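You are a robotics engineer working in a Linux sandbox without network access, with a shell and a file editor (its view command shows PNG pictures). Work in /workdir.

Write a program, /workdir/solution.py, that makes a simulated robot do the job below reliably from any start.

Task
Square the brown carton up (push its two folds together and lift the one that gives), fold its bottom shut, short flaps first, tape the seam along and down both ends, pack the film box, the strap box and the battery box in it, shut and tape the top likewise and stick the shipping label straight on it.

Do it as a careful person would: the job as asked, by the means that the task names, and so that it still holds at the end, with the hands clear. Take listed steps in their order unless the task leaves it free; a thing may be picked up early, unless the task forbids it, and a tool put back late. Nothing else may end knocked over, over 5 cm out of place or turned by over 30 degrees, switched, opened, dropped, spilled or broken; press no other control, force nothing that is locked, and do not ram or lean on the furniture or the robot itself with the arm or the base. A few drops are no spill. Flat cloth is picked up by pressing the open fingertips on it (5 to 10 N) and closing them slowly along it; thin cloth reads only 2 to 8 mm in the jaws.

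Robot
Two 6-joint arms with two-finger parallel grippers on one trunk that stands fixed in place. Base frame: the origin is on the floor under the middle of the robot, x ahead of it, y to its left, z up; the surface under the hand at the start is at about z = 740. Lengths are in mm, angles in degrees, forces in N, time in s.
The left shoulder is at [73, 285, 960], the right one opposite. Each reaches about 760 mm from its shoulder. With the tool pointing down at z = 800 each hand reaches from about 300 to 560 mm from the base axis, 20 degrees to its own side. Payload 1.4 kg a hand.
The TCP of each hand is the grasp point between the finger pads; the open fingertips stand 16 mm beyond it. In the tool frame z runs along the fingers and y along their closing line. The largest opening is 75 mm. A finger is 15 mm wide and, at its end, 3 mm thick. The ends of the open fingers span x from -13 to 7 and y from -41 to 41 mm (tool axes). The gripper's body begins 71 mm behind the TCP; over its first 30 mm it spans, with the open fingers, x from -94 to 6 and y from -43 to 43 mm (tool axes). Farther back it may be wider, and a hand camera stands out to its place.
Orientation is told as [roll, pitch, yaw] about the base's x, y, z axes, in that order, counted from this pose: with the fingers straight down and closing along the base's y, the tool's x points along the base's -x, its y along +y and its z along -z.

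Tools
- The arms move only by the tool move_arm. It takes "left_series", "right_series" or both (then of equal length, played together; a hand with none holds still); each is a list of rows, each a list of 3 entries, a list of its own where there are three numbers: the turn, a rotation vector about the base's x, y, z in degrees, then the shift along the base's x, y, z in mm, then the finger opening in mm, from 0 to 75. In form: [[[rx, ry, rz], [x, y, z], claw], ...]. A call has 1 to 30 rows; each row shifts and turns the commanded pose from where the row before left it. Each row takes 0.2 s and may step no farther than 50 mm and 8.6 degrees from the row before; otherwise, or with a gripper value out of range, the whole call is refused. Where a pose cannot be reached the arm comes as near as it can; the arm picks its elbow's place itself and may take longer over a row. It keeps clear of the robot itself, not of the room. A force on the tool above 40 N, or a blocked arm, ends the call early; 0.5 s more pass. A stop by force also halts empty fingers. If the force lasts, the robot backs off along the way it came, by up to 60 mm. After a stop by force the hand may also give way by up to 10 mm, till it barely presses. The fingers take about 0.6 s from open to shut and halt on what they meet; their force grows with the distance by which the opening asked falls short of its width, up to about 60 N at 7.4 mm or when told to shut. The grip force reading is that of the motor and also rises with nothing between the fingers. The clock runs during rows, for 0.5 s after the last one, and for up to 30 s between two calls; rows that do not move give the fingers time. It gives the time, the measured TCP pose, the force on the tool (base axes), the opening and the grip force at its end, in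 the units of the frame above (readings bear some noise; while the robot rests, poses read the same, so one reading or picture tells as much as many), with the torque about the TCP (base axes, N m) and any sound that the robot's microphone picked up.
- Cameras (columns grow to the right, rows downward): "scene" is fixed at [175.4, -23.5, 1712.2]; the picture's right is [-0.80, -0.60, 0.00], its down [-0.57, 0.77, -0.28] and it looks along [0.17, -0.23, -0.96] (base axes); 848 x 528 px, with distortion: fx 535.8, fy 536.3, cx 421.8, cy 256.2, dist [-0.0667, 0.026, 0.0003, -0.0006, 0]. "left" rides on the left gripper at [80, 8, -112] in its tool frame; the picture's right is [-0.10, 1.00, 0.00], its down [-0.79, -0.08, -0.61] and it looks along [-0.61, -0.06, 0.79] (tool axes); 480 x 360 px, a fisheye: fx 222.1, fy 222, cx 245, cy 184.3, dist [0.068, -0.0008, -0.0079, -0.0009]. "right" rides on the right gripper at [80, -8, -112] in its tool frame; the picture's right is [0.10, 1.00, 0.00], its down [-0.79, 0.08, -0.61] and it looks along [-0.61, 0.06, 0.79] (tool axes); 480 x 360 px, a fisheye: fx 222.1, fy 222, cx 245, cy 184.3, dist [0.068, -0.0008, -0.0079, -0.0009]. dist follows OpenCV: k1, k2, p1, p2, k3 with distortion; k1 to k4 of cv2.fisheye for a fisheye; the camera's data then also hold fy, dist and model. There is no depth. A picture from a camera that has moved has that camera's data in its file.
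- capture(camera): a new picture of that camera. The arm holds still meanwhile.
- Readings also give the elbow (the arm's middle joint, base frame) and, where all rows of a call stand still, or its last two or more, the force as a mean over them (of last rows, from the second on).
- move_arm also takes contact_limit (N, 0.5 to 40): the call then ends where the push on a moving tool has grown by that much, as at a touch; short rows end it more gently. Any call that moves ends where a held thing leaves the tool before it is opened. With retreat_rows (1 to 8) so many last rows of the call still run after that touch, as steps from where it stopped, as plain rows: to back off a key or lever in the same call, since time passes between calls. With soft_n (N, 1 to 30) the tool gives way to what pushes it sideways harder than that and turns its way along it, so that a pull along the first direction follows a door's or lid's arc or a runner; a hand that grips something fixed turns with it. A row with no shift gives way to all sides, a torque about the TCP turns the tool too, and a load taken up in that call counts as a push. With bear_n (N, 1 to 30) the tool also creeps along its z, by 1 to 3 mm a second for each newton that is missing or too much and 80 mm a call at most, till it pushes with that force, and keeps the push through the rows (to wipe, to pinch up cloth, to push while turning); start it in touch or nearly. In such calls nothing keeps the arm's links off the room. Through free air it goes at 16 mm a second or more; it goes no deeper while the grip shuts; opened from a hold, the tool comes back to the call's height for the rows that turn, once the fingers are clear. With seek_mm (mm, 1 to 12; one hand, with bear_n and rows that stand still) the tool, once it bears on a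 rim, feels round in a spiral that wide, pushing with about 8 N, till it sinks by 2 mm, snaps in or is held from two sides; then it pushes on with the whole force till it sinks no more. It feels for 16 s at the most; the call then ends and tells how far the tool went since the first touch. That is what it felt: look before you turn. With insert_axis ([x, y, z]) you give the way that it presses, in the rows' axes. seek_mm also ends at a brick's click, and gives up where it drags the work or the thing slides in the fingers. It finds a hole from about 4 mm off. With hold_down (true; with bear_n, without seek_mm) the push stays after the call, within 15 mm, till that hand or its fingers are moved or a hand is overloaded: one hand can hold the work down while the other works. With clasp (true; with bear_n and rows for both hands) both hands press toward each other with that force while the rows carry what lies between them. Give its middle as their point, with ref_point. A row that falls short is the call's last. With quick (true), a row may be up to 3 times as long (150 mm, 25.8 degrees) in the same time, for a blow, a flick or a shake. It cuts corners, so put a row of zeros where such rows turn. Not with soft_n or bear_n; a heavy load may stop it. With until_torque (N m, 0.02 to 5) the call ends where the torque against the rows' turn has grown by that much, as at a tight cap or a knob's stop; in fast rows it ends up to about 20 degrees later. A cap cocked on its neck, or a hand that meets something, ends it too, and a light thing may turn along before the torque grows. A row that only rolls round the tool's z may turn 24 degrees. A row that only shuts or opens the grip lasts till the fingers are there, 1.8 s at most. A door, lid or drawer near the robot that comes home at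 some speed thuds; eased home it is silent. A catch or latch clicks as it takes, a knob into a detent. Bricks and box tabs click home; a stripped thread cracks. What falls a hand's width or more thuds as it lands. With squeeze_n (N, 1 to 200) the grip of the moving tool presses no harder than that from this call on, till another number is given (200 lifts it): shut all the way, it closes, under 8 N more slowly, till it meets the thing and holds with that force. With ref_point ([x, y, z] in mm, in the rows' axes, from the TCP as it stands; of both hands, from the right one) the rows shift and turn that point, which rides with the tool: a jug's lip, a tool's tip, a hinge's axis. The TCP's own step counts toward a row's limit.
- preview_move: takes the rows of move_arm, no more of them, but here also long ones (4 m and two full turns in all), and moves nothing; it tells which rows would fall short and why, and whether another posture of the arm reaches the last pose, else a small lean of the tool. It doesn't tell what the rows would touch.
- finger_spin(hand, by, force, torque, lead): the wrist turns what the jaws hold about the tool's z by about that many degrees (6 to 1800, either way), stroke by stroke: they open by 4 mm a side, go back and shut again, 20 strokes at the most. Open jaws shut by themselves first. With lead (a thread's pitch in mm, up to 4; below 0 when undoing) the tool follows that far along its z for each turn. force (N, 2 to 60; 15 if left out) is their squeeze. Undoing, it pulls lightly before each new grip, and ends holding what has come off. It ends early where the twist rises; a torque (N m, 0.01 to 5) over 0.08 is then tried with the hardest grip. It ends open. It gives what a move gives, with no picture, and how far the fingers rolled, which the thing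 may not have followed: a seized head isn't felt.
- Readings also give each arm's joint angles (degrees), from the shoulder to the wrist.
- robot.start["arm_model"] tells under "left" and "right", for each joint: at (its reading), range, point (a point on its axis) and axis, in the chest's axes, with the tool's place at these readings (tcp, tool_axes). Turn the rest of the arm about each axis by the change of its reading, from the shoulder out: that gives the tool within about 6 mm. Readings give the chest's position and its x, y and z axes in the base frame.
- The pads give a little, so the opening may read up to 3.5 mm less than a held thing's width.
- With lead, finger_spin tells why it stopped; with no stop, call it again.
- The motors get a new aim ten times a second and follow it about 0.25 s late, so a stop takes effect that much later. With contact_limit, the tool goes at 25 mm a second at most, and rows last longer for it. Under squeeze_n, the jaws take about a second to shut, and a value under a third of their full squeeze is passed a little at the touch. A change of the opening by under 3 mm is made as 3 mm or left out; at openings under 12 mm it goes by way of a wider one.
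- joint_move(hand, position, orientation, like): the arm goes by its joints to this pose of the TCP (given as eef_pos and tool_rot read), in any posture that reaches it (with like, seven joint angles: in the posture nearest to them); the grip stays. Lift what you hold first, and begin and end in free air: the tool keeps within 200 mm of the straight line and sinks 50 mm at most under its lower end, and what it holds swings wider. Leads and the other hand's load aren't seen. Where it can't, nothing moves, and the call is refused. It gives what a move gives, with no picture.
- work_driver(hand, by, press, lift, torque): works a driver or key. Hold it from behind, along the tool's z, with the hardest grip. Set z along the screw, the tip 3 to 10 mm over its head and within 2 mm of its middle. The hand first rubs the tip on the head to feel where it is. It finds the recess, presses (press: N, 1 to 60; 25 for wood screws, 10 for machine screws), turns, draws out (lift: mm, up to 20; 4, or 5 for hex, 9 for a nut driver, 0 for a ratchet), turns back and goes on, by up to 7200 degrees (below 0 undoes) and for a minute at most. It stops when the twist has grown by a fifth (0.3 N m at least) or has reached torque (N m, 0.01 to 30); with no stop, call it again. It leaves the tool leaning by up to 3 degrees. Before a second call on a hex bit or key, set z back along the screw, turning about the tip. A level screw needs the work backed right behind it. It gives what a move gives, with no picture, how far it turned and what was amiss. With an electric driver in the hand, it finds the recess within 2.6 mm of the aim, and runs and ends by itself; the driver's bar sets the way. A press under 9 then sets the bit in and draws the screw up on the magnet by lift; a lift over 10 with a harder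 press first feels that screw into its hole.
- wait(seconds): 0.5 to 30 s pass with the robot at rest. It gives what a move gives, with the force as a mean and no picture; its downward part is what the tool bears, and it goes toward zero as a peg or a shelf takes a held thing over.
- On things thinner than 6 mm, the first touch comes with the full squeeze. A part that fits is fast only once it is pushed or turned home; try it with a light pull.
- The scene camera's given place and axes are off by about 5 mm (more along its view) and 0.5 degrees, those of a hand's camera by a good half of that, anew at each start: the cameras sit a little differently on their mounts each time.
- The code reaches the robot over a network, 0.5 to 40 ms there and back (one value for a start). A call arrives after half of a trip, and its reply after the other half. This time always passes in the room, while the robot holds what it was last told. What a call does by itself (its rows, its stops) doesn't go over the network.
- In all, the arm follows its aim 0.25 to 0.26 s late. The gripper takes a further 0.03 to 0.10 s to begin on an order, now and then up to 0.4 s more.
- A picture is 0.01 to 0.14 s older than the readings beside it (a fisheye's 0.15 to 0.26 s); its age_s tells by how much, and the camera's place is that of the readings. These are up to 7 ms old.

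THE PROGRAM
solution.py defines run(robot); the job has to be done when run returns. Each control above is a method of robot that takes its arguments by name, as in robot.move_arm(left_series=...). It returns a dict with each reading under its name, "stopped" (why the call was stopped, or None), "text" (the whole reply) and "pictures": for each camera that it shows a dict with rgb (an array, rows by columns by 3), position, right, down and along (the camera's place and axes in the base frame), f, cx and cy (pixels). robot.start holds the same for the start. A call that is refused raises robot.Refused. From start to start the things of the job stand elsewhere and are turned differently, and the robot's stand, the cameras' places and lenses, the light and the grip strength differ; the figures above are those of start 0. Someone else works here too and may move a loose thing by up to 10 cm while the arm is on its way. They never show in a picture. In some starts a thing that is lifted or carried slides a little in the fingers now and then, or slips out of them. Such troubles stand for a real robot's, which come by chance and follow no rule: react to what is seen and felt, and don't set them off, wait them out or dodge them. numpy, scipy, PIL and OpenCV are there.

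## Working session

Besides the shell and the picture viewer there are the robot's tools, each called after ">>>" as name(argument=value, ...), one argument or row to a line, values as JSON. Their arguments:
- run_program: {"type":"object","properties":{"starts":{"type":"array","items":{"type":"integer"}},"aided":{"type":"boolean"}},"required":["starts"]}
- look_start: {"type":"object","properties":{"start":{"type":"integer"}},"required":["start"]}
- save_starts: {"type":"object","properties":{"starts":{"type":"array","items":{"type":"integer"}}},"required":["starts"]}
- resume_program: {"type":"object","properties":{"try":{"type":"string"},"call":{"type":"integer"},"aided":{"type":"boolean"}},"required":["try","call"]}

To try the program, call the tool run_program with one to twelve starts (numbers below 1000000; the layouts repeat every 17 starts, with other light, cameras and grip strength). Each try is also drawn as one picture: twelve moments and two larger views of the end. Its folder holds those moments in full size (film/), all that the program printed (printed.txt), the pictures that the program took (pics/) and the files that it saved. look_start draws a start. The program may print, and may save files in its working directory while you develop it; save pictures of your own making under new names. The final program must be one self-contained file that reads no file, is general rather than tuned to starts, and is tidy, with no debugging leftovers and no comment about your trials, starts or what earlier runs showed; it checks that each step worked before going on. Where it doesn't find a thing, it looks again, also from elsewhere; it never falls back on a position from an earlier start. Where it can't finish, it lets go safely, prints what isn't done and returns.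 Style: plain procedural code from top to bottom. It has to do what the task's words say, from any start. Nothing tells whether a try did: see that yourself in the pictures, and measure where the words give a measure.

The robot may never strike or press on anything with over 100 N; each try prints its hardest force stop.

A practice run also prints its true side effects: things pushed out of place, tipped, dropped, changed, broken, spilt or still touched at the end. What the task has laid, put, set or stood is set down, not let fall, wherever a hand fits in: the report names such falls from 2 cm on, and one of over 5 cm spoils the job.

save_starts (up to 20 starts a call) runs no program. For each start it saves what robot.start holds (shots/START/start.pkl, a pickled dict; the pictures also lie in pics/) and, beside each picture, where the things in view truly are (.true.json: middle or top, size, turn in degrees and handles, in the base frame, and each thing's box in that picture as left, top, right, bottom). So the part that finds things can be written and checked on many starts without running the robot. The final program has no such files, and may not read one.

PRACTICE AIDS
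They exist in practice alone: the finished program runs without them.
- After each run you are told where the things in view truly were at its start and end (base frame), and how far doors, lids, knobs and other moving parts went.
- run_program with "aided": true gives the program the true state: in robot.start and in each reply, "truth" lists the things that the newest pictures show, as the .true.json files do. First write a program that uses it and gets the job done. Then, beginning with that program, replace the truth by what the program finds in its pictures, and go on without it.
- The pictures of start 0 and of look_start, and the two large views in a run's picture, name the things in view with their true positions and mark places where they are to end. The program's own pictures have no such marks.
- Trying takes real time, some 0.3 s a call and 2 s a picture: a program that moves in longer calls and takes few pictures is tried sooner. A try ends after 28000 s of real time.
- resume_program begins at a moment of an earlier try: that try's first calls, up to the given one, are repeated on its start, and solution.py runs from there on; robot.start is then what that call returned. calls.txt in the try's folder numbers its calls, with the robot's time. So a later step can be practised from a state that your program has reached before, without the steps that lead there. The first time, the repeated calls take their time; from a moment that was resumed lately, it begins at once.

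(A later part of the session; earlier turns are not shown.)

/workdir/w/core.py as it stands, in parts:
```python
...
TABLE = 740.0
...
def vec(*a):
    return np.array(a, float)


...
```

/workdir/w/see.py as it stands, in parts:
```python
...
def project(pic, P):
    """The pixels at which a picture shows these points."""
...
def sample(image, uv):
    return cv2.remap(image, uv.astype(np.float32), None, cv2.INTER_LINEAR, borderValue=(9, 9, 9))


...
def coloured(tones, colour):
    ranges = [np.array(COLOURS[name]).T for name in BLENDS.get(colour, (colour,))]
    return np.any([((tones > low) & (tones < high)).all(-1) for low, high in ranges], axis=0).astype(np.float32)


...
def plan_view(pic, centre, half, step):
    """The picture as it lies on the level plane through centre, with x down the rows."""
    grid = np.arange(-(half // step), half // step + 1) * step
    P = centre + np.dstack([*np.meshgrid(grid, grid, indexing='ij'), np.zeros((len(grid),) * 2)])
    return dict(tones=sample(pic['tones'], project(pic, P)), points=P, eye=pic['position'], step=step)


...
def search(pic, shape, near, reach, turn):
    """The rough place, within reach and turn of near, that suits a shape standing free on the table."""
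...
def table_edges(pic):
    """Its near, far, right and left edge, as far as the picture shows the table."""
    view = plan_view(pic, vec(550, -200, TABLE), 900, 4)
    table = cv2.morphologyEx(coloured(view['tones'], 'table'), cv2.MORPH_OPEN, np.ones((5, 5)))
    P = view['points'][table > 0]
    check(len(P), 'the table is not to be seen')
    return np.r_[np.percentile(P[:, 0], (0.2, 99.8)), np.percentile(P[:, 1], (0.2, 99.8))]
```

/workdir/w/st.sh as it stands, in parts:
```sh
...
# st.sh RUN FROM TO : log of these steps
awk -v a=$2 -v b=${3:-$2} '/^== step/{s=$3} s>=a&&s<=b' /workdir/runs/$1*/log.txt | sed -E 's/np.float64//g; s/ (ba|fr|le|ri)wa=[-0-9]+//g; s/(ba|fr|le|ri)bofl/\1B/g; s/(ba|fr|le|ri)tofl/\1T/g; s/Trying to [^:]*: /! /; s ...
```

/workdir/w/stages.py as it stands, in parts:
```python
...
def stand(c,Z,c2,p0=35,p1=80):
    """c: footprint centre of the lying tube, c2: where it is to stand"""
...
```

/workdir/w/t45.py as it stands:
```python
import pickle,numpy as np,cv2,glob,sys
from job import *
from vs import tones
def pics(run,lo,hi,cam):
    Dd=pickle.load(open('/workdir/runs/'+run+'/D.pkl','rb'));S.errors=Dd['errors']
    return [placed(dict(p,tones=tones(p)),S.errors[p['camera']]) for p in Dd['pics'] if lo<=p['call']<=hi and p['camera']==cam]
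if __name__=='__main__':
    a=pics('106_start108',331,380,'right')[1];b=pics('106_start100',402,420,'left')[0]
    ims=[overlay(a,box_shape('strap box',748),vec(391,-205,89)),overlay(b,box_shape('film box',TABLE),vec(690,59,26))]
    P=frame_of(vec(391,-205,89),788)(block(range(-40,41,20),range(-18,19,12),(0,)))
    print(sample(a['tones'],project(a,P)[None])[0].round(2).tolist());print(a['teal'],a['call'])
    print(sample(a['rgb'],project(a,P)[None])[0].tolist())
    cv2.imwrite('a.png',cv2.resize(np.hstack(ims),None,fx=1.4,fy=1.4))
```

View /workdir/w/a.png

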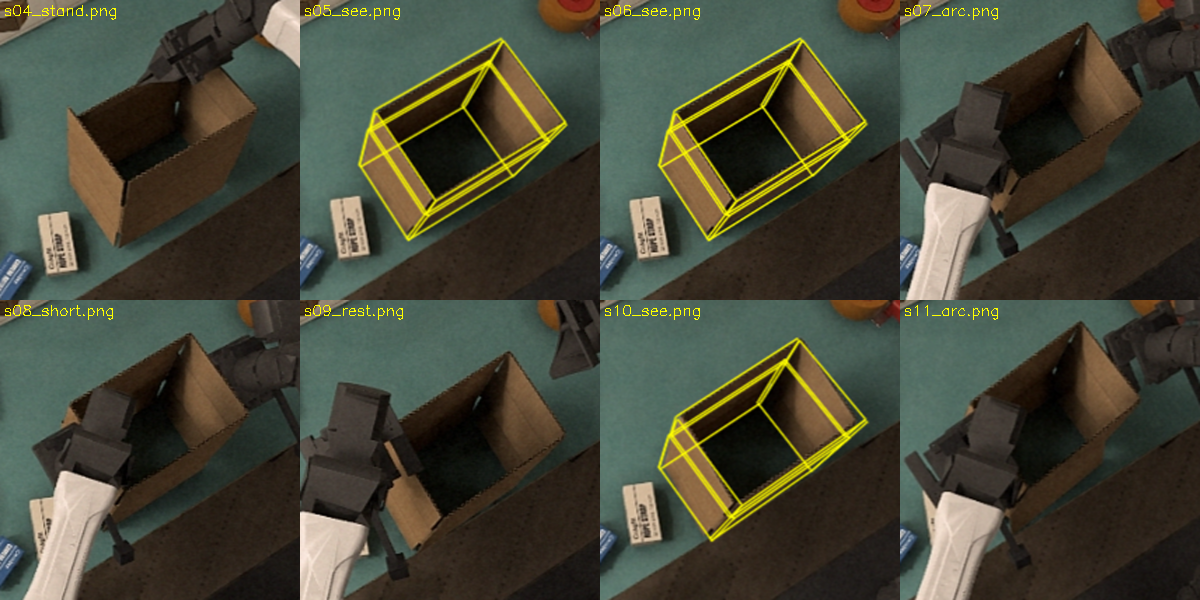

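```bash
cd /workdir/w; for r in ../runs/11[3789]_start*; do awk '/== step 3 /,/== step 4 /' $r/log.txt | grep -A1 "tip\[" | tr '\n' ' ' | sed -E 's/ +/ /g; s/ (ba|fr|le|ri)wa=[-0-9]+//g; s/r tip//g; s/F\[[^]]*\]//g; s/bofl/B/g; s/tofl/T/g; s/\]\[[^]]*\]/]/g' | cut -c1-150; echo " ${r##*start}"; done | paste - - 2>/dev/null | head -0; python3 - <<'E'
import glob,re
for f in sorted(glob.glob('/workdir/runs/11[378]_start*/log.txt')):
    t=open(f).read()
    m=re.search(r'work place \[(.*)\]\n(?:STOP.*\n)* r tip\[.*?\] err(\[.*?\]).* w([\d.]+)\n(?:STOP.*\n)* r tip\[.*?\] err(\[.*?\]).* w([\d.]+)\n +stand(.*)\n(?:.*\n)*?  see carton \w+ \[(.*?)\]',t)
    if m:
        g=lambda k:(re.search(k+r'=(-?\d+)',m[6]) or [0,'0'])[1]
        print(f.split('start')[1][:3],m[2],m[3],m[4],m[5],'baB',g('babofl'),'baT',g('batofl'),'tilt',m[6].split()[-1],'dx',int(m[7].split()[0])-round(float(m[1].split()[0])))
E
cat > t80.py <<'E'
from t45 import *
p=pics('118_start253',50,53,'scene')[0]
view = plan_view(p, vec(550, -200, TABLE), 900, 4)
im=sample(p['rgb'],project(p,view['points']))[::-1,::-1,::-1];t=coloured(view['tones'],'table')[::-1,::-1]
cv2.imwrite('a.png',np.hstack([im,np.dstack([t*255]*3).astype(np.uint8)]));print(table_edges(p),p['position'])
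E
python3 t80.py
```

```text
201 [7 4 19] 6.0 [-7 5 11] 2.6 baB 11 baT 6 tilt 93 dx -26
214 [9 -2 21] 2.7 [-3 1 14] 2.7 baB 12 baT 7 tilt 92 dx -26
218 [4 6 15] 6.4 [-8 6 12] 2.8 baB 11 baT 6 tilt 92 dx -23
219 [8 4 18] 2.6 [-1 6 18] 2.6 baB 13 baT 6 tilt 91 dx -16
220 [7 3 19] 3.3 [-2 6 12] 3.2 baB 10 baT 5 tilt 91 dx -15
221 [6 -3 12] 5.8 [-7 -1 8] 2.5 baB 10 baT 6 tilt 91 dx -24
222 [9 -2 20] 4.2 [-3 -3 12] 3.8 baB 11 baT 6 tilt 94 dx -26
223 [6 -2 12] 6.6 [-7 -1 13] 2.7 baB 12 baT 7 tilt 94 dx -28
224 [7 3 20] 5.8 [-8 6 14] 2.8 baB 11 baT 6 tilt 92 dx -26
225 [7 3 14] 6.2 [-8 4 8] 2.7 baB 10 baT 6 tilt 91 dx -22
226 [9 -2 13] 3.9 [-2 1 11] 3.6 baB 10 baT 5 tilt 92 dx -17
227 [9 0 19] 3.5 [-4 1 13] 3.5 baB 10 baT 6 tilt 92 dx -22
231 [8 -2 14] 6.4 [-4 -1 14] 2.7 baB 12 baT 7 tilt 93 dx -24
232 [7 5 20] 2.7 [-5 7 11] 2.7 baB 12 baT 6 tilt 92 dx -21
240 [7 -3 13] 2.7 [3 -3 16] 2.7 baB 13 baT 6 tilt 92 dx -14
241 [9 1 19] 4.0 [-5 3 15] 3.6 baB 11 baT 6 tilt 94 dx -27
242 [7 4 18] 2.7 [3 5 14] 2.7 baB 12 baT 4 tilt 90 dx -11
243 [9 0 21] 3.2 [-5 2 12] 3.0 baB 10 baT 6 tilt 92 dx -20
244 [10 -2 17] 4.3 [-4 2 13] 4.0 baB 9 baT 5 tilt 93 dx -24
245 [5 3 19] 2.9 [2 4 18] 2.6 baB 12 baT 6 tilt 90 dx -11
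246 [8 2 21] 4.6 [-4 4 8] 4.2 baB 6 baT 4 tilt 90 dx -15
247 [4 4 15] 6.5 [-8 10 15] 2.5 baB 9 baT 3 tilt 90 dx -14
248 [7 -1 18] 2.9 [-1 1 16] 2.7 baB 12 baT 6 tilt 91 dx -19
249 [9 2 16] 4.0 [-3 -2 10] 3.6 baB 9 baT 5 tilt 92 dx -23
247 [3 3 12] 6.5 [-8 6 8] 2.9 baB 10 baT 5 tilt 91 dx -20
250 [4 -3 11] 7.0 [-7 -2 11] 2.6 baB 11 baT 6 tilt 92 dx -24
251 [5 -1 13] 6.0 [3 2 22] 2.8 baB 20 baT 10 tilt 100 dx -29
252 [6 1 13] 6.2 [-7 5 12] 2.8 baB 12 baT 7 tilt 93 dx -27
254 [8 3 22] 2.7 [-7 5 11] 2.7 baB 9 baT 5 tilt 90 dx -17
255 [6 -3 11] 5.9 [-6 -2 6] 2.7 baB 10 baT 6 tilt 91 dx -19
256 [5 -2 15] 2.7 [1 -1 16] 2.7 baB 15 baT 7 tilt 93 dx -25
257 [9 -3 15] 5.0 [-7 -2 11] 2.6 baB 11 baT 6 tilt 93 dx -22
258 [8 2 17] 2.9 [0 7 14] 2.6 baB 12 baT 6 tilt 91 dx -16
259 [2 7 20] 2.8 [-1 6 16] 2.8 baB 12 baT 6 tilt 91 dx -19
260 [8 1 21] 4.0 [-5 2 15] 3.7 baB 11 baT 7 tilt 94 dx -23
[ 366.  990. -772.  416.] [ 349.5  -98.4 1830.9]
```

View /workdir/w/a.png

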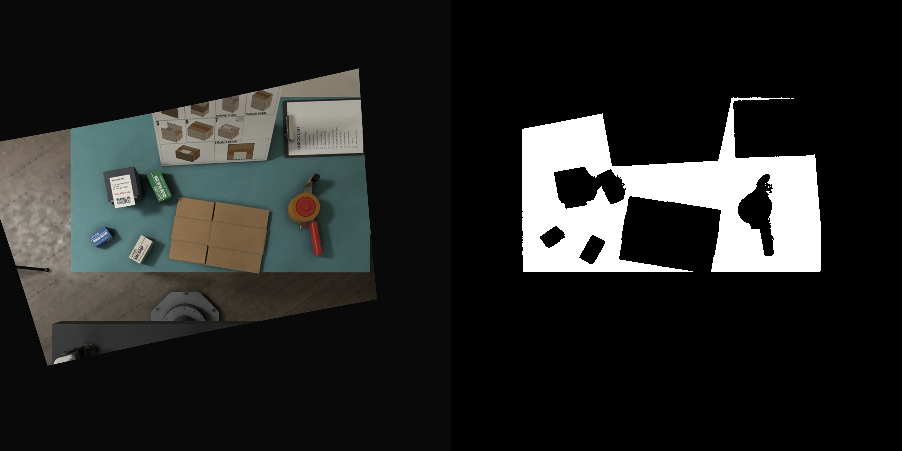

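```bash
cd /workdir/w; wc -l core.py see.py job.py; cat core.py
```

```text
  367 core.py
  320 see.py
 1274 job.py
 1961 total
"""Squares a carton up, shuts and tapes its bottom, packs three boxes, shuts and tapes its top, and labels it.

The arms are soft, so all moves are planned on a model of their joints: the command leads the wanted pose by what load
and friction will take from it, and a push is made by commanding the give that belongs to that force. Arms and cameras
are calibrated first, on the flat carton and the table's edges. Things are found by fitting coloured solids to pictures.
Each of the STEPS at the end looks first and raises Trouble if it has not worked; run() then lets go and does it again.

Lengths are in mm, angles in degrees and forces in N.
A place is (x, y, yaw). The carton's own y runs along its seam, the tape gun's own x from its handle to its roller.
A waypoint is (position, rotation matrix, wrench that the tool exerts, finger opening or None to keep it).
A shape is a list of layers (colour, convex solids), of which a later one hides an earlier one.
"""
from contextlib import suppress
from itertools import chain, product

import cv2
import numpy as np
from scipy.spatial.transform import Rotation


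class State:
    """What the program knows about the robot and the job.

    robot, reply, heard    the robot, its last reply, and the sounds that it has heard
    arm, errors, teal      the calibration: each arm's model, each camera's errors, and the table's colour in it
    aim, sent              each hand's last waypoint, and the pose that was commanded for it
    last, drag             each arm's last planned joint angles, and which way their friction acts
    claw, load             each hand's commanded opening, and the weight and centre of what it carries
    height, parking        the height at which hands cross the table, and where they wait
    edges, work            the table's near, far, right and left edge, and the place at which the carton is shut
    carton, shape, bare    the carton's place, the shape in which it was last seen, and the table that showed within it
    angle                  the angle between its side walls and the table, while it lies
    hinge, flaps           the height of its upper flaps' creases, and how far these flaps are folded in
    springy                the side (1 left, -1 right, 0 none) whose short flap springs back above level
    things, lies, glanced  the places of the loose things, how each lies, and where a hand's camera last saw it
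    gun_home, gun_astray   where the tape gun belongs, and whether it may lie elsewhere
    hub                    how broad the gun's hub looked when it was taken
    fetched, label_roll    the box that is being packed, and the roll of the left hand while it holds the label
    """


class Trouble(Exception):
    """Something is not as it should be."""


def check(condition, trouble):
    if not condition:
        raise Trouble(trouble)


S = State()
HANDS = ('left', 'right')
SIDE = {'left': 1, 'right': -1}
TABLE = 740.0
HALF_WIDTH, HALF_LENGTH = 79, 114  # of the squared carton
BOTTOM_UP, UPRIGHT = TABLE + 177, TABLE + 106  # heights of its upper creases; bottom up it stands on its open flaps
LID, FEEDER, HANDLE = UPRIGHT + 2, TABLE + 75, TABLE + 29  # heights of its shut top, the label, and the gun's handle


# ------------------------------------------------------------------ geometry
def vec(*a):
    return np.array(a, float)


def unit(v):
    return np.asarray(v, float) / np.linalg.norm(v)


def sin(a):
    return np.sin(np.radians(a))


def cos(a):
    return np.cos(np.radians(a))


def atan(y, x):
    return np.degrees(np.arctan2(y, x))


def turned(v):
    return Rotation.from_rotvec(np.radians(v)).as_matrix()


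def turn_of(R):
    return np.degrees(Rotation.from_matrix(R).as_rotvec())


def Rx(a):
    return np.array([[1, 0, 0], [0, cos(a), -sin(a)], [0, sin(a), cos(a)]])


def Ry(a):
    return np.array([[cos(a), 0, sin(a)], [0, 1, 0], [-sin(a), 0, cos(a)]])


def Rz(a):
    return np.array([[cos(a), -sin(a), 0], [sin(a), cos(a), 0], [0, 0, 1]])


UP = vec(0, 0, 1)
DOWN = np.diag([-1.0, 1, -1])


def rpy(roll, pitch, yaw=0):
    """The tool's axes for an orientation as the robot tells it."""
    return Rz(yaw) @ Ry(pitch) @ Rx(roll) @ DOWN


def frame(z, x=None, y=None):
    """The axes with this z, and with their x or y as near as can be to the given one."""
    z = unit(z)
    x = np.cross(y, z) if x is None else np.asarray(x, float)
    x = unit(x - z * (x @ z))
    return np.array([x, np.cross(z, x), z]).T


# ------------------------------------------------------------------ the arms
Q_LOW = vec(-148, -88, 2, -88, 2, -118)
Q_HIGH = vec(173, 118, 175, 88, 178, 118)
WRIST = vec(44, 0, 166.3)
UPPER, FORE, BEND = 264.0, np.hypot(245, 60), atan(60, 245)
FLANGE = np.array([[0, 0, 1.0], [0, 1, 0], [-1, 0, 0]])
STIFFNESS = vec(80, 80, 80, 10, 10, 10)  # N m per radian
FRICTION = vec(0.36, 1.2, 1.05, 1.05, 1.05, 1.05)  # degrees by which each joint trails
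FLEX = 0.35  # mm per N that the joints' readings do not show


def arm_model(h, errors=np.zeros(12)):
    """An arm's place, its tilt and its joints' zeros, given how these differ from the drawing."""
    return vec(60, 300 * SIDE[h], 960) + errors[:3], turned(errors[3:6]), errors[6:12]


DRAWING = {h: arm_model(h) for h in HANDS}


def links(h, q, arm=None):
    """Points on the six joints' axes, those axes, and the tool's pose."""
    base, tilt, zeros = arm or S.arm[h]
    s, q = -SIDE[h], q + zeros
    Z = tilt @ Rz(s * q[0])
    shoulder = base + Z @ vec(20, 0, 0)
    elbow = shoulder + Z @ Ry(q[1]) @ vec(0, 0, UPPER)
    knuckle = elbow + Z @ Ry(q[1] + q[2] - 90) @ vec(245, 0, 60)
    R4 = Z @ Ry(q[1] + q[2] - 90 + q[3])
    wrist = knuckle + 74 * R4[:, 0]
    R = R4 @ Rz(SIDE[h] * (q[4] - 90)) @ Rx(s * q[5]) @ FLANGE
    points = np.array([base, shoulder, elbow, knuckle, wrist, wrist])
    axes = np.array([s * Z[:, 2], Z[:, 1], Z[:, 1], Z[:, 1], SIDE[h] * R4[:, 2], s * R[:, 2]])
    return points, axes, wrist + R @ WRIST, R


def fk(h, q, arm=None):
    return links(h, q, arm)[2:]


def ik(h, p, R):
    """Joint angles for a pose, and how many degrees they keep from their ends."""
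    base, tilt, zeros = S.arm[h]
    s = -SIDE[h]
    W = (p - R @ WRIST - base) @ tilt
    a = atan(W[1], W[0])
    local = Rz(-a) @ tilt.T @ R
    d = local[:, 2]
    side = np.degrees(np.arcsin(np.clip(d[1], -1, 1)))
    dip = (atan(-d[2], d[0]) + 120) % 360 - 120
    u, v = np.hypot(W[0], W[1]) - 20 - 74 * cos(dip), W[2] + 74 * sin(dip)
    D = np.hypot(u, v)
    inner = np.degrees(np.arccos(np.clip((UPPER ** 2 + FORE ** 2 - D * D) / (2 * UPPER * FORE), -1, 1)))
    lift = np.degrees(np.arccos(np.clip((UPPER ** 2 + D * D - FORE ** 2) / (2 * UPPER * D), -1, 1)))
    q2, q3 = atan(u, v) - lift, 180 - inner + BEND
    M = (Ry(dip) @ Rz(side)).T @ local @ FLANGE.T
    q = vec(s * a, q2, q3, dip - (q2 + q3 - 90), 90 + SIDE[h] * side, s * atan(M[2, 1], M[1, 1])) - zeros
    return q, min((q - Q_LOW).min(), (Q_HIGH - q).min(), (UPPER + FORE - D) * 0.8)


def margin(h, way):
    return ik(h, way[0], way[1])[1]


def azimuth(h, p):
    return atan(p[1] - 300 * SIDE[h], p[0] - 60)


def eased(h, way, heading=None):
    """The waypoint, with the fingers leaning outward, or toward the heading, as far as its reach asks."""
    axis = Rz(azimuth(h, way[0]) if heading is None else heading) @ vec(0, -1, 0)
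    leaning = [(way[0], turned(axis * a) @ way[1], *way[2:]) for a in range(0, 60, 4)]
    return next((w for w in leaning if margin(h, w) > 4), max(leaning, key=lambda w: margin(h, w)))


def give(h, q, wrench):
    """How far the soft joints yield (degrees) while the tool exerts a wrench about its TCP."""
    points, axes, p, R = links(h, q)
    moments = np.cross((p - points) / 1000, wrench[:3]) + wrench[3:]
    return np.degrees((axes * moments).sum(1) / STIFFNESS)


def read_pose(h):
    """A hand's pose as the robot reads it."""
    return np.array(S.reply[h + '_eef_pos']), rpy(*S.reply[h + '_tool_rot'])


def pose(h):
    """A hand's pose by the calibrated model."""
    return fk(h, joints(h))


def joints(h):
    return np.array(S.reply[h + '_joint angles'])[[0, 1, 3, 4, 5, 6]]


def width(h):
    return S.reply[h + '_width']


def at(p, R, point=(0, 0, 0), push=(0, 0, 0), claw=None):
    """A waypoint: the tool's point (tool axes) is at p and pushes with that force."""
    arm, push = R @ vec(*point), vec(*push)
    return vec(*p) - arm + FLEX * push, R, np.r_[push, np.cross(arm / 1000, push)], claw


def tip(p, R, push=(0, 0, 0), claw=None, side=0):
    """A waypoint for the fingertips, or with side for one of them."""
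    return at(p, R, (0, side, 16), push, claw)


def start_arms(robot):
    S.robot, S.reply, S.arm = robot, robot.start, dict(DRAWING)
    S.sent, S.aim, S.drag, S.claw, S.load, S.last = {}, {}, {}, {}, {}, {}
    S.height, S.heard = 1010, []
    for h in HANDS:
        S.claw[h], S.load[h] = float(np.clip(width(h), 0, 75)), None
        take_reading(h)


def take_reading(h):
    S.sent[h], S.aim[h] = read_pose(h), (*pose(h), np.zeros(6), None)
    S.drag[h], S.last[h] = np.zeros(6), joints(h)


def command(h, q, wrench):
    """The pose to ask for, so that the arm comes to q against its load and its joints' friction."""
    if S.load[h] is not None:
        weight, centre = S.load[h]
        wrench = wrench + np.r_[weight * UP, np.cross(fk(h, q)[1] @ centre / 1000, weight * UP)]
    q = q + give(h, q, wrench)
    S.drag[h] = np.clip(S.drag[h] + (q - S.last[h]) * 5, -1, 1)
    S.last[h] = q
    q = q + S.drag[h] * FRICTION
    q[2] = max(q[2], BEND + 6)
    return fk(h, np.clip(q, Q_LOW + 0.5, Q_HIGH - 0.5), DRAWING[h])


def start_afresh(h):
    """After a stop the commanded pose is not known exactly, so it is set anew to where the hand is."""
    take_reading(h)
    p, R = command(h, joints(h), np.zeros(6))
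    angles = Rotation.from_matrix(R @ DOWN).as_euler('xyz', degrees=True)
    with suppress(S.robot.Refused):
        S.reply = S.robot.joint_move(hand=h, position=p.tolist(), orientation=angles.tolist(),
                                     like=S.reply[h + '_joint angles'])
        S.sent[h] = (p, R)


def softness(h, way, direction):
    """By how many mm the hand gives for each newton with which it pushes."""
    q = ik(h, *way[:2])[0]
    return np.linalg.norm(fk(h, q + give(h, q, np.r_[direction, 0, 0, 0]))[0] - fk(h, q)[0])


def rows_needed(a, b, speed, turn):
    far = max(np.linalg.norm(b[0] - a[0]) / speed, np.linalg.norm(turn_of(b[1] @ a[1].T)) / turn)
    return max(1, int(np.ceil(far - 1e-6)))


def between(a, b, t):
    return a[0] + (b[0] - a[0]) * t, turned(turn_of(b[1] @ a[1].T) * t) @ a[1]


def move(speed=30, turn=6, rest=0, swing=False, options={}, **ways):
    """Takes each hand through its waypoints, in straight lines or (swing) by its joints.
    Speed and turn are per row."""
    ways = {h: [w] if isinstance(w, tuple) else list(w) for h, w in ways.items()}
    rows = {h: [] for h in ways}
    sent = dict(S.sent)
    for k in range(max(map(len, ways.values()))):
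        goal = {h: w[min(k, len(w) - 1)] for h, w in ways.items()}
        ends = {h: (ik(h, *S.aim[h][:2])[0], ik(h, *goal[h][:2])[0]) for h in ways}
        n = max(rows_needed(S.aim[h], goal[h], speed, turn) for h in ways)
        if swing:
            n = max([n] + [int(abs(b - a).max() / turn) for a, b in ends.values()])
        for h in ways:
            S.claw[h] = S.claw[h] if goal[h][3] is None else float(goal[h][3])
            if margin(h, goal[h]) < -1: print('UNREACH', h, goal[h][0].round(), ends[h][1].round())  # DEV
        for t in np.arange(1, n + 1) / n:
            step = {}
            for h in ways:
                a, b = ends[h]
                q = a + (b - a) * t if swing else ik(h, *between(S.aim[h], goal[h], t))[0]
                step[h] = command(h, q, S.aim[h][2] + (goal[h][2] - S.aim[h][2]) * t)
            parts = max(rows_needed(sent[h], step[h], 48, 8.3) for h in ways)
            for h in ways:
                rows[h] += [(*between(sent[h], step[h], (i + 1) / parts), S.claw[h]) for i in range(parts)]
            sent.update(step)
        S.aim.update(goal)
    for h in ways:
        rows[h] += rows[h][-1:] * rest
    play(rows, options)


def play(rows, options):
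    """Sends rows of poses to the robot, as steps and in calls of the allowed length."""
    for first in range(0, max(map(len, rows.values())), 30):
        series, sent = {}, dict(S.sent)
        for h in rows:
            series[h + '_series'] = []
            for p, R, claw in rows[h][first:first + 30]:
                series[h + '_series'].append([turn_of(R @ sent[h][1].T).tolist(), (p - sent[h][0]).tolist(), claw])
                sent[h] = (p, R)
        S.reply, S.sent = S.robot.move_arm(**series, **options), sent
        S.heard += [line for line in S.reply['text'].split('\n') if line.startswith('heard')]
        if S.reply['stopped'] or 'out of reach' in S.reply['text']:
            print('STOP', str(S.reply['stopped'] or [l for l in S.reply['text'].split('\n') if 'out of reach' in l]).replace('stopped in ', '').split('(the readings')[0].split('; the commanded')[0])  # DEV
            for h in HANDS:
                start_afresh(h)
            raise Trouble('an arm was stopped on its way')


def raised(h, way):
    return eased(h, (vec(*way[0][:2], max(way[0][2], S.height)), way[1], np.zeros(6), None))


def travel(speed=20, **ways):
    """Up, across above everything on the table, and down to the waypoint."""
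    low = {h: raised(h, S.aim[h]) for h in ways if S.aim[h][0][2] < S.height - 5}
    high = {h: (*raised(h, w)[:3], w[3]) for h, w in ways.items()}
    if low:
        move(speed=35, **low)
    move(speed=45, turn=8, swing=True, **high)
    if any(w[0][2] < S.height for w in ways.values()):
        move(speed=speed, **ways)


def grip(rest=2, **claws):
    """Opens or shuts the fingers. If a stop halts them, they are told once more."""
    with suppress(Trouble):
        return move(rest=rest, **{h: (*S.aim[h][:3], claw) for h, claw in claws.items()})
    move(rest=rest, **{h: S.aim[h] for h in claws})


def shifted(h, d, claw=None):
    return S.aim[h][0] + d, S.aim[h][1], np.zeros(6), claw


def wait(seconds):
    S.reply = S.robot.wait(seconds=seconds)


def fingertips(h):
    p, R = pose(h)
    return p + 16 * R[:, 2]


def together(*steps):
    """Turns a row of steps for both hands into each hand's waypoints."""
    return {h: [step[h] for step in steps] for h in steps[0]}
```

```bash
cd /workdir/w; cat see.py
```

```text
from core import *  # DEV


# ------------------------------------------------------------------ cameras
def project(pic, P):
    """The pixels at which a picture shows these points."""
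    x, y, z = np.moveaxis((P - pic['position']) @ pic['axes'], -1, 0)
    k = pic['dist']
    if pic['model'] == 'fisheye':
        r = np.hypot(x, y) + 1e-9
        t = np.minimum(np.arctan2(r, z), 1.5)
        u, v = np.array([x, y]) * t * np.polyval([*k[3::-1], 1], t * t) / r
    else:
        x, y = np.array([x, y]) / np.maximum(z, 1)
        r2 = x * x + y * y
        s = 1 + r2 * (k[0] + r2 * (k[1] + r2 * k[4]))
        u = x * s + 2 * k[2] * x * y + k[3] * (r2 + 2 * x * x)
        v = y * s + 2 * k[3] * x * y + k[2] * (r2 + 2 * y * y)
    return np.stack([pic['f'] * u + pic['cx'], pic['fy'] * v + pic['cy']], -1)


def placed(pic, errors):
    """The picture with its camera's place, corrected by the errors of the camera and its arm."""
    camera = pic['camera']
    p, R = (0, np.eye(3)) if camera == 'scene' else fk(camera, pic['joints'], arm_model(camera, errors[6:]))
    return dict(pic, position=p + R @ (pic['place'] + errors[:3]), axes=R @ turned(errors[3:6]) @ pic['turn'])


def tones_of(rgb, camera):
    """Redness, blueness and lightness, counted from those of the teal table, the least red of all large surfaces.
    What is too bright for the camera counts as white."""
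    r, g, b = np.log(cv2.GaussianBlur(rgb.astype(np.float32), (0, 0), 0.7) + 4).transpose(2, 0, 1)
    tones = np.dstack([r - g, b - g, g])
    lit = tones[g > 3.8]
    if camera not in S.teal:
        S.teal[camera] = np.median(lit[lit[:, 0] <= np.percentile(lit[:, 0], 10)], axis=0)
    teal = lit[(abs(lit - S.teal[camera])[:, :2] < (0.18, 0.14)).all(1)]
    tones -= np.median(teal, axis=0) if len(teal) > 0.04 * g.size else S.teal[camera]
    tones[(np.maximum(r, b) > 5.51) & (g > 5.2), :2] = 0.35, -0.03
    return tones


def take(camera):
    pic = dict(S.robot.capture(camera=camera)['pictures'][camera], camera=camera)
    pic['place'], pic['turn'] = np.array(pic['position']), np.array([pic['right'], pic['down'], pic['along']]).T
    if camera != 'scene':
        p, R = read_pose(camera)
        pic.update(place=(pic['place'] - p) @ R, turn=R.T @ pic['turn'], joints=joints(camera))
    pic['tones'] = tones_of(pic['rgb'], camera)
    S.keep(pic)  # DEV
    return placed(pic, S.errors[camera])


def sample(image, uv):
    return cv2.remap(image, uv.astype(np.float32), None, cv2.INTER_LINEAR, borderValue=(9, 9, 9))


# The ranges of redness, blueness and lightness.
COLOURS = {'table': ((-0.25, 0.16), (-0.09, 0.12), (-1.3, 0.6)),
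           'floor': ((0.33, 0.55), (-0.2, 0.1), (-1.3, 0.6)),
           'brown': ((0.44, 0.8), (-0.58, -0.2), (-1.6, 0.6)),
           'deep brown': ((0.55, 0.85), (-0.85, -0.35), (-3, -0.6)),
           'green': ((-1.2, 0.2), (-0.7, -0.13), (-1.6, 0.6)),
           'blue': ((-1.2, 0.22), (0.17, 1.2), (-1.8, 0.6)),
           'cream': ((0.27, 0.5), (-0.19, 0.02), (-0.6, 1.2)),
           'white': ((0.22, 0.48), (-0.1, 0.12), (0.1, 1.2)),
           'grey': ((0.22, 0.5), (-0.18, 0.12), (-0.9, 0.7)),
           'dark': ((0.1, 0.48), (-0.1, 0.25), (-3, -0.12)),
           'orange': ((0.66, 1.1), (-1.6, -0.58), (-1.8, 0.6)),
           'red': ((1.12, 3), (-0.5, 0.2), (-2.5, 0.3))}
BLENDS = {'card': ('brown', 'deep brown'), 'tape': ('orange', 'deep brown'),
          'taped card': ('brown', 'deep brown', 'orange'), 'paper': ('white', 'cream')}


def coloured(tones, colour):
    ranges = [np.array(COLOURS[name]).T for name in BLENDS.get(colour, (colour,))]
    return np.any([((tones > low) & (tones < high)).all(-1) for low, high in ranges], axis=0).astype(np.float32)


# ------------------------------------------------------------------ finding things
def block(x, y, z):
    return np.array([(a, b, c) for a in x for b in y for c in z], float)


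def drum(x, y, radius, z):
    return np.array([(x + radius * cos(a), y + radius * sin(a), c) for a in range(0, 360, 20) for c in z])


def frame_of(place, z=0):
    """Turns coordinates of a thing at place (x, y, yaw) into those of the base."""
    return lambda *p: vec(place[0], place[1], z) + np.squeeze(np.array(p, float)) @ Rz(place[2]).T


def plan_view(pic, centre, half, step):
    """The picture as it lies on the level plane through centre, with x down the rows."""
    grid = np.arange(-(half // step), half // step + 1) * step
    P = centre + np.dstack([*np.meshgrid(grid, grid, indexing='ij'), np.zeros((len(grid),) * 2)])
    return dict(tones=sample(pic['tones'], project(pic, P)), points=P, eye=pic['position'], step=step)


def paint(view, shape, place):
    """Which of a shape's layers each pixel of the view would show, 0 for none."""
    eye, corner = view['eye'], view['points'][0, 0]
    image = np.zeros(view['tones'].shape[:2], np.uint8)
    for number, (colour, solids) in enumerate(shape, 1):
        for solid in solids:
            rays = frame_of(place)(solid) - eye
            P = eye + rays * ((corner[2] - eye[2]) / np.minimum(rays[:, 2:], -5))
            outline = cv2.convexHull(((P - corner)[:, 1::-1] / view['step'] * 16).astype(np.int32))
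            cv2.fillConvexPoly(image, outline, number, shift=4)
    return image


def evidence(view, shape):
    """For each layer of a shape, how far each pixel speaks for it or against it."""
    table = coloured(view['tones'], 'table')
    return [coloured(view['tones'], colour) - table for colour, solids in shape]


def extent(shape):
    """The height of a shape's middle, and its radius."""
    P = np.vstack([solid for colour, solids in shape for solid in solids])
    return (P[:, 2].min() + P[:, 2].max()) / 2, np.hypot(P[:, 0], P[:, 1]).max()


def ring(image, gap, breadth):
    near, far = [cv2.dilate(image, np.ones((2 * n + 1,) * 2)) > 0 for n in (gap, gap + breadth)]
    return far & ~near


def on_table(P):
    near, far, right, left = S.edges
    return (near < P[..., 0]) & (P[..., 0] < far) & (right < P[..., 1]) & (P[..., 1] < left)


def search(pic, shape, near, reach, turn):
    """The rough place, within reach and turn of near, that suits a shape standing free on the table."""
    z, radius = extent(shape)
    half = radius * 1.3 + 60
    view, small = [plan_view(pic, vec(*near[:2], z), h, 4) for h in (half + reach, half)]
    inside = evidence(view, shape)
    around = coloured(view['tones'], 'table') - coloured(view['tones'], shape[-1][0])
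    best, rim = [], len(small['tones']) // 2
    middles = view['points'][rim:-rim, rim:-rim]
    for yaw in near[2] + np.arange(-turn, turn + 1, 6):
        image = paint(small, shape, (*near[:2], yaw))
        pairs = [(w, image == number) for number, w in enumerate(inside, 1)] + [(0.7 * around, ring(image, 1, 3))]
        score = sum(cv2.matchTemplate(w, np.float32(mask / (mask.sum() + 1)), cv2.TM_CCORR) for w, mask in pairs)
        score[~on_table(middles)] -= 9
        best.append((score.max(), *middles[np.unravel_index(score.argmax(), score.shape)][:2], yaw))
    return np.array(max(best)[1:])


def fit(pic, shape, place, steps=(8, 4, 2, 1)):
    """The best place near the given one, and how well it suits: 1 if the shape has its colours all over,
    less where bare table shows within its outline, its colour goes on outside, or its last layer is missing."""
    z, radius = extent(shape)
    view = plan_view(pic, vec(*place[:2], z), radius * 1.5 + 70, 1 + radius // 120 * 0.5)
    weights = evidence(view, shape)

    def shown(p):
        image = paint(view, shape, p)
        return np.concatenate([w[image == number] for number, w in enumerate(weights, 1)])

    ways = [np.array(w) * (1, 1, 60 / radius) for w in np.vstack([np.eye(3), -np.eye(3)])]
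    score = shown(place).sum()
    for step in steps:
        for _ in range(12):
            better, p = max(((shown(place + step * w).sum(), place + step * w) for w in ways), key=lambda t: t[0])
            if better <= score:
                break
            score, place = better, p
    within, image = shown(place), paint(view, shape, place)
    spilt, last = np.sum(weights[-1][ring(image, 0, 20)] > 0), weights[-1][image == len(shape)]
    return place, min((within.sum() - spilt) / (len(within) + 1), last.sum() / (len(last) + 1) + 0.25)


def locate(pic, shape, near, reach=110, turn=30):
    return fit(pic, shape, search(pic, shape, near, reach, turn))


def lying_carton(angle, far=126):
    """The carton on its side, its side walls at that angle to the table."""
    low = [block((-126, far), (y,), (743,)) for y in (-113, 113)]
    high = [edge + vec(0, -154 * cos(angle), 5 + 150 * sin(angle)) for edge in low]
    return [('taped card', [np.vstack(wall) for wall in (low, high, (low[0], high[0]), (low[1], high[1]))])]


def standing_carton(hinge, far=0, near=0, short=0):
    """The carton on end, with its upper flaps folded in by so many degrees. Bottom up, it is open below."""
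    long_wall, short_wall = HALF_WIDTH - vec(4, 0), HALF_LENGTH - vec(4, 0)
    solids = [block((-78, 78), (-113, 113), (TABLE, TABLE + 4))] if hinge == UPRIGHT else []
    for s, long in ((1, far), (-1, near)):
        solids.append(block(s * long_wall, (-HALF_LENGTH, HALF_LENGTH), (TABLE, hinge)))
        solids.append(block((-HALF_WIDTH, HALF_WIDTH), s * short_wall, (TABLE, hinge)))
        solids.append(np.vstack([block(s * (long_wall - r * sin(long)), (-111, 111), (hinge + r * cos(long),))
                                 for r in (0, 75)]))
        solids.append(np.vstack([block((-74, 74), s * (short_wall - r * sin(short)), (hinge + r * cos(short),))
                                 for r in (0, 72)]))
    return [('taped card', solids)]


def box_shape(name, floor, on_edge=False):
    colour, (length, breadth, height) = BOXES[name]
    if on_edge:
        breadth, height = height, breadth
    return [(colour, [block(*np.outer((length, breadth), (-0.5, 0.5)), (floor, floor + height))])]


def gun_on_edge(side, pitch):
    """The tape gun standing on the edge where its roll (side 1) or its roller is, its head raised by pitch."""
    R = Ry(-pitch) @ Rx(-90 * side)
    head = np.vstack([drum(37, 8, 54, (-24, 24)), drum(138, -48, 15, (-24, 24))]) @ R.T
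    handle = block((-150, -26), (-29, -5), (-15, 15)) @ R.T
    lift = (TABLE - head[:, 2].min()) * UP
    return [('tape', [head + lift]), ('red', [handle + lift])]


BOXES = {'film box': ('green', vec(114, 56, 38)), 'strap box': ('cream', vec(100, 50, 40)),
         'battery box': ('blue', vec(76, 48, 30))}
SHAPES = {name: {'face up': box_shape(name, TABLE), 'on its edge': box_shape(name, TABLE, True)} for name in BOXES}
SHAPES['label'] = {'face up': [('dark', [block((-34, 85), (-60, 60), (TABLE, 813))]),
                               ('white', [block((-57, 57), (-38, 38), (FEEDER,))])]}
SHAPES['tape gun'] = {
    'face up': [('orange', [drum(37, 8, 54, (745, 793))]),
                ('red', [drum(37, 8, 35, (796,)), block((-150, -26), (-29, -5), (754, 784))])],
    'face down': [('orange', [drum(37, -8, 54, (741, 789))]), ('red', [drum(37, -8, 35, (789,))]),
                  ('grey', [np.array([(-47, -23, 787), (58, -23, 794), (138, 52, 799), (-47, 34, 787)])]),
                  ('red', [block((-150, -50), (5, 29), (746, 776))])],
    'on its roll': gun_on_edge(1, 21), 'on its nose': gun_on_edge(1, -49), 'on its roller': gun_on_edge(-1, 7)}
FLAT_CARTON = [('card', [block((-125, 125), (-258, 108), (745, 751))])]


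# ------------------------------------------------------------------ calibration
# How large the errors may be: a camera's place and turn, then its arm's place, tilt and joints' zeros;
# for the landmarks, the flat carton's place and the table's four edges.
SPREAD = {'scene': [6] * 3 + [0.5] * 3, 'landmarks': [50, 50, 10] + [20] * 4}
SPREAD['left'] = SPREAD['right'] = [2.5] * 3 + [0.3] * 3 + [9, 9, 5, 0.7, 0.7, 0.1] + [1, 1, 1, 2.5, 2, 4]


def landmarks(marks):
    """Points on the edges of the flat carton and of the table, and the edges' outward normals."""
    carton = [(x, s * (185 if abs(x) < 50 else 182), 750 - 2.5 * s, 0, s, 0)
              for x in (-110, -90, -70, -30, -10, 10, 30, 70, 90, 110) for s in (1, -1)]
    carton += [(s * 126, y, 752.5, s, 0, 0) for y in range(-175, 25, 12) for s in (1, -1)]
    carton += [(s * 124, y, 747, s, 0, 0) for y in range(50, 180, 20) for s in (1, -1)]
    carton = np.array(carton, float)
    near, far, right, left = marks[3:]
    table = [(x, y, TABLE, s, 0, 0) for x, s in ((near, -1), (far, 1)) for y in np.linspace(right + 30, left - 30, 40)]
    table += [(x, y, TABLE, 0, s, 0) for y, s in ((right, -1), (left, 1)) for x in np.linspace(near + 30, far - 30, 24)]
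    both = np.vstack([np.c_[frame_of(marks)(carton[:, :3] - vec(0, 75, 0)), carton[:, 3:] @ Rz(marks[2]).T], table])
    return both[:, :3], both[:, 3:], np.arange(len(both)) < len(carton)


def edges(pic, marks, reach):
    """Looks across each landmark for its edge: which were found, where, and the way across."""
    P, normal, of_carton = landmarks(marks)
    uv = project(pic, P)
    across = (project(pic, P + np.cross(normal, UP)) - uv)[:, ::-1] * (1, -1)
    across *= np.sign(((project(pic, P + normal) - uv) * across).sum(1, keepdims=True))
    across /= np.linalg.norm(across, axis=1, keepdims=True) + 1e-9
    steps = np.arange(-reach - 4, reach + 4.1, 0.5)
    lines = uv[:, None] + steps[:, None] * across[:, None]
    tones, rgb = sample(pic['tones'], lines), sample(pic['rgb'].astype(np.float32), lines)
    brown, table, floor = [coloured(tones, colour) for colour in ('card', 'table', 'floor')]

    def ahead(a, n):
        return np.roll(a, -n, 1)

    fits = np.where(of_carton[:, None], ahead(brown, -5) * ahead(brown, -8) * (1 - ahead(brown, 5)) * ahead(table, 8),
                    ahead(table, -5) * ahead(table, -8) * ahead(floor, 5) * ahead(floor, 8))
    signal = np.where(of_carton[:, None], rgb[..., 0], rgb[..., 1] - rgb[..., 0])
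    drop = ahead(signal, -2) - ahead(signal, 2)
    best = (drop * fits)[:, 8:-8].argmax(1) + 8
    rows, around = np.arange(len(P))[:, None], best[:, None] + np.arange(-3, 4)
    weight = np.maximum(drop[rows, around] - 0.3 * drop[rows, best[:, None]], 1e-9)
    offset = (weight * steps[around]).sum(1) / weight.sum(1)
    found = (drop * fits)[rows[:, 0], best] > 10
    return found, (uv + across * offset[:, None])[found], across[found]


def calibrate(pics, marks):
    """Finds the errors of arms and cameras with which all pictures agree about the landmarks.
    Returns the landmarks and the pixels by which they still disagree."""
    cuts = np.cumsum([len(s) for s in SPREAD.values()])[:-1]
    spread = np.concatenate(list(SPREAD.values()))

    def parts(x):
        errors = dict(zip(SPREAD, np.split(x * spread, cuts)))
        return errors, marks + errors['landmarks']

    def misses(x, seen):
        errors, now = parts(x)
        P = landmarks(now)[0]
        return np.concatenate([((project(placed(pic, errors[pic['camera']]), P[found]) - uv) * across).sum(1)
                               for pic, (found, uv, across) in zip(pics, seen)])

    x = np.zeros(len(spread))
    for reach in (40, 30, 20, 12, 8, 5, 3, 3):
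        errors, now = parts(x)
        seen = [edges(placed(pic, errors[pic['camera']]), now, reach) for pic in pics]
        miss = misses(x, seen)
        slope = np.array([misses(x + d, seen) - miss for d in np.eye(len(x)) * 0.01]).T / 0.01
        step = np.zeros(len(x))
        for _ in range(8):
            weighted = slope.T * (0.5 / (1 + ((miss + slope @ step) / (0.2 * reach)) ** 2))
            step = -np.linalg.solve(weighted @ slope + np.eye(len(x)), weighted @ miss + x)
        x += step
    S.errors, now = parts(x)
    S.arm = {h: arm_model(h, S.errors[h][6:]) for h in HANDS}
    return now, np.median(abs(miss))


def table_edges(pic):
    """Its near, far, right and left edge, as far as the picture shows the table."""
    view = plan_view(pic, vec(550, -200, TABLE), 900, 4)
    table = cv2.morphologyEx(coloured(view['tones'], 'table'), cv2.MORPH_OPEN, np.ones((5, 5)))
    P = view['points'][table > 0]
    check(len(P), 'the table is not to be seen')
    return np.r_[np.percentile(P[:, 0], (0.2, 99.8)), np.percentile(P[:, 1], (0.2, 99.8))]
```

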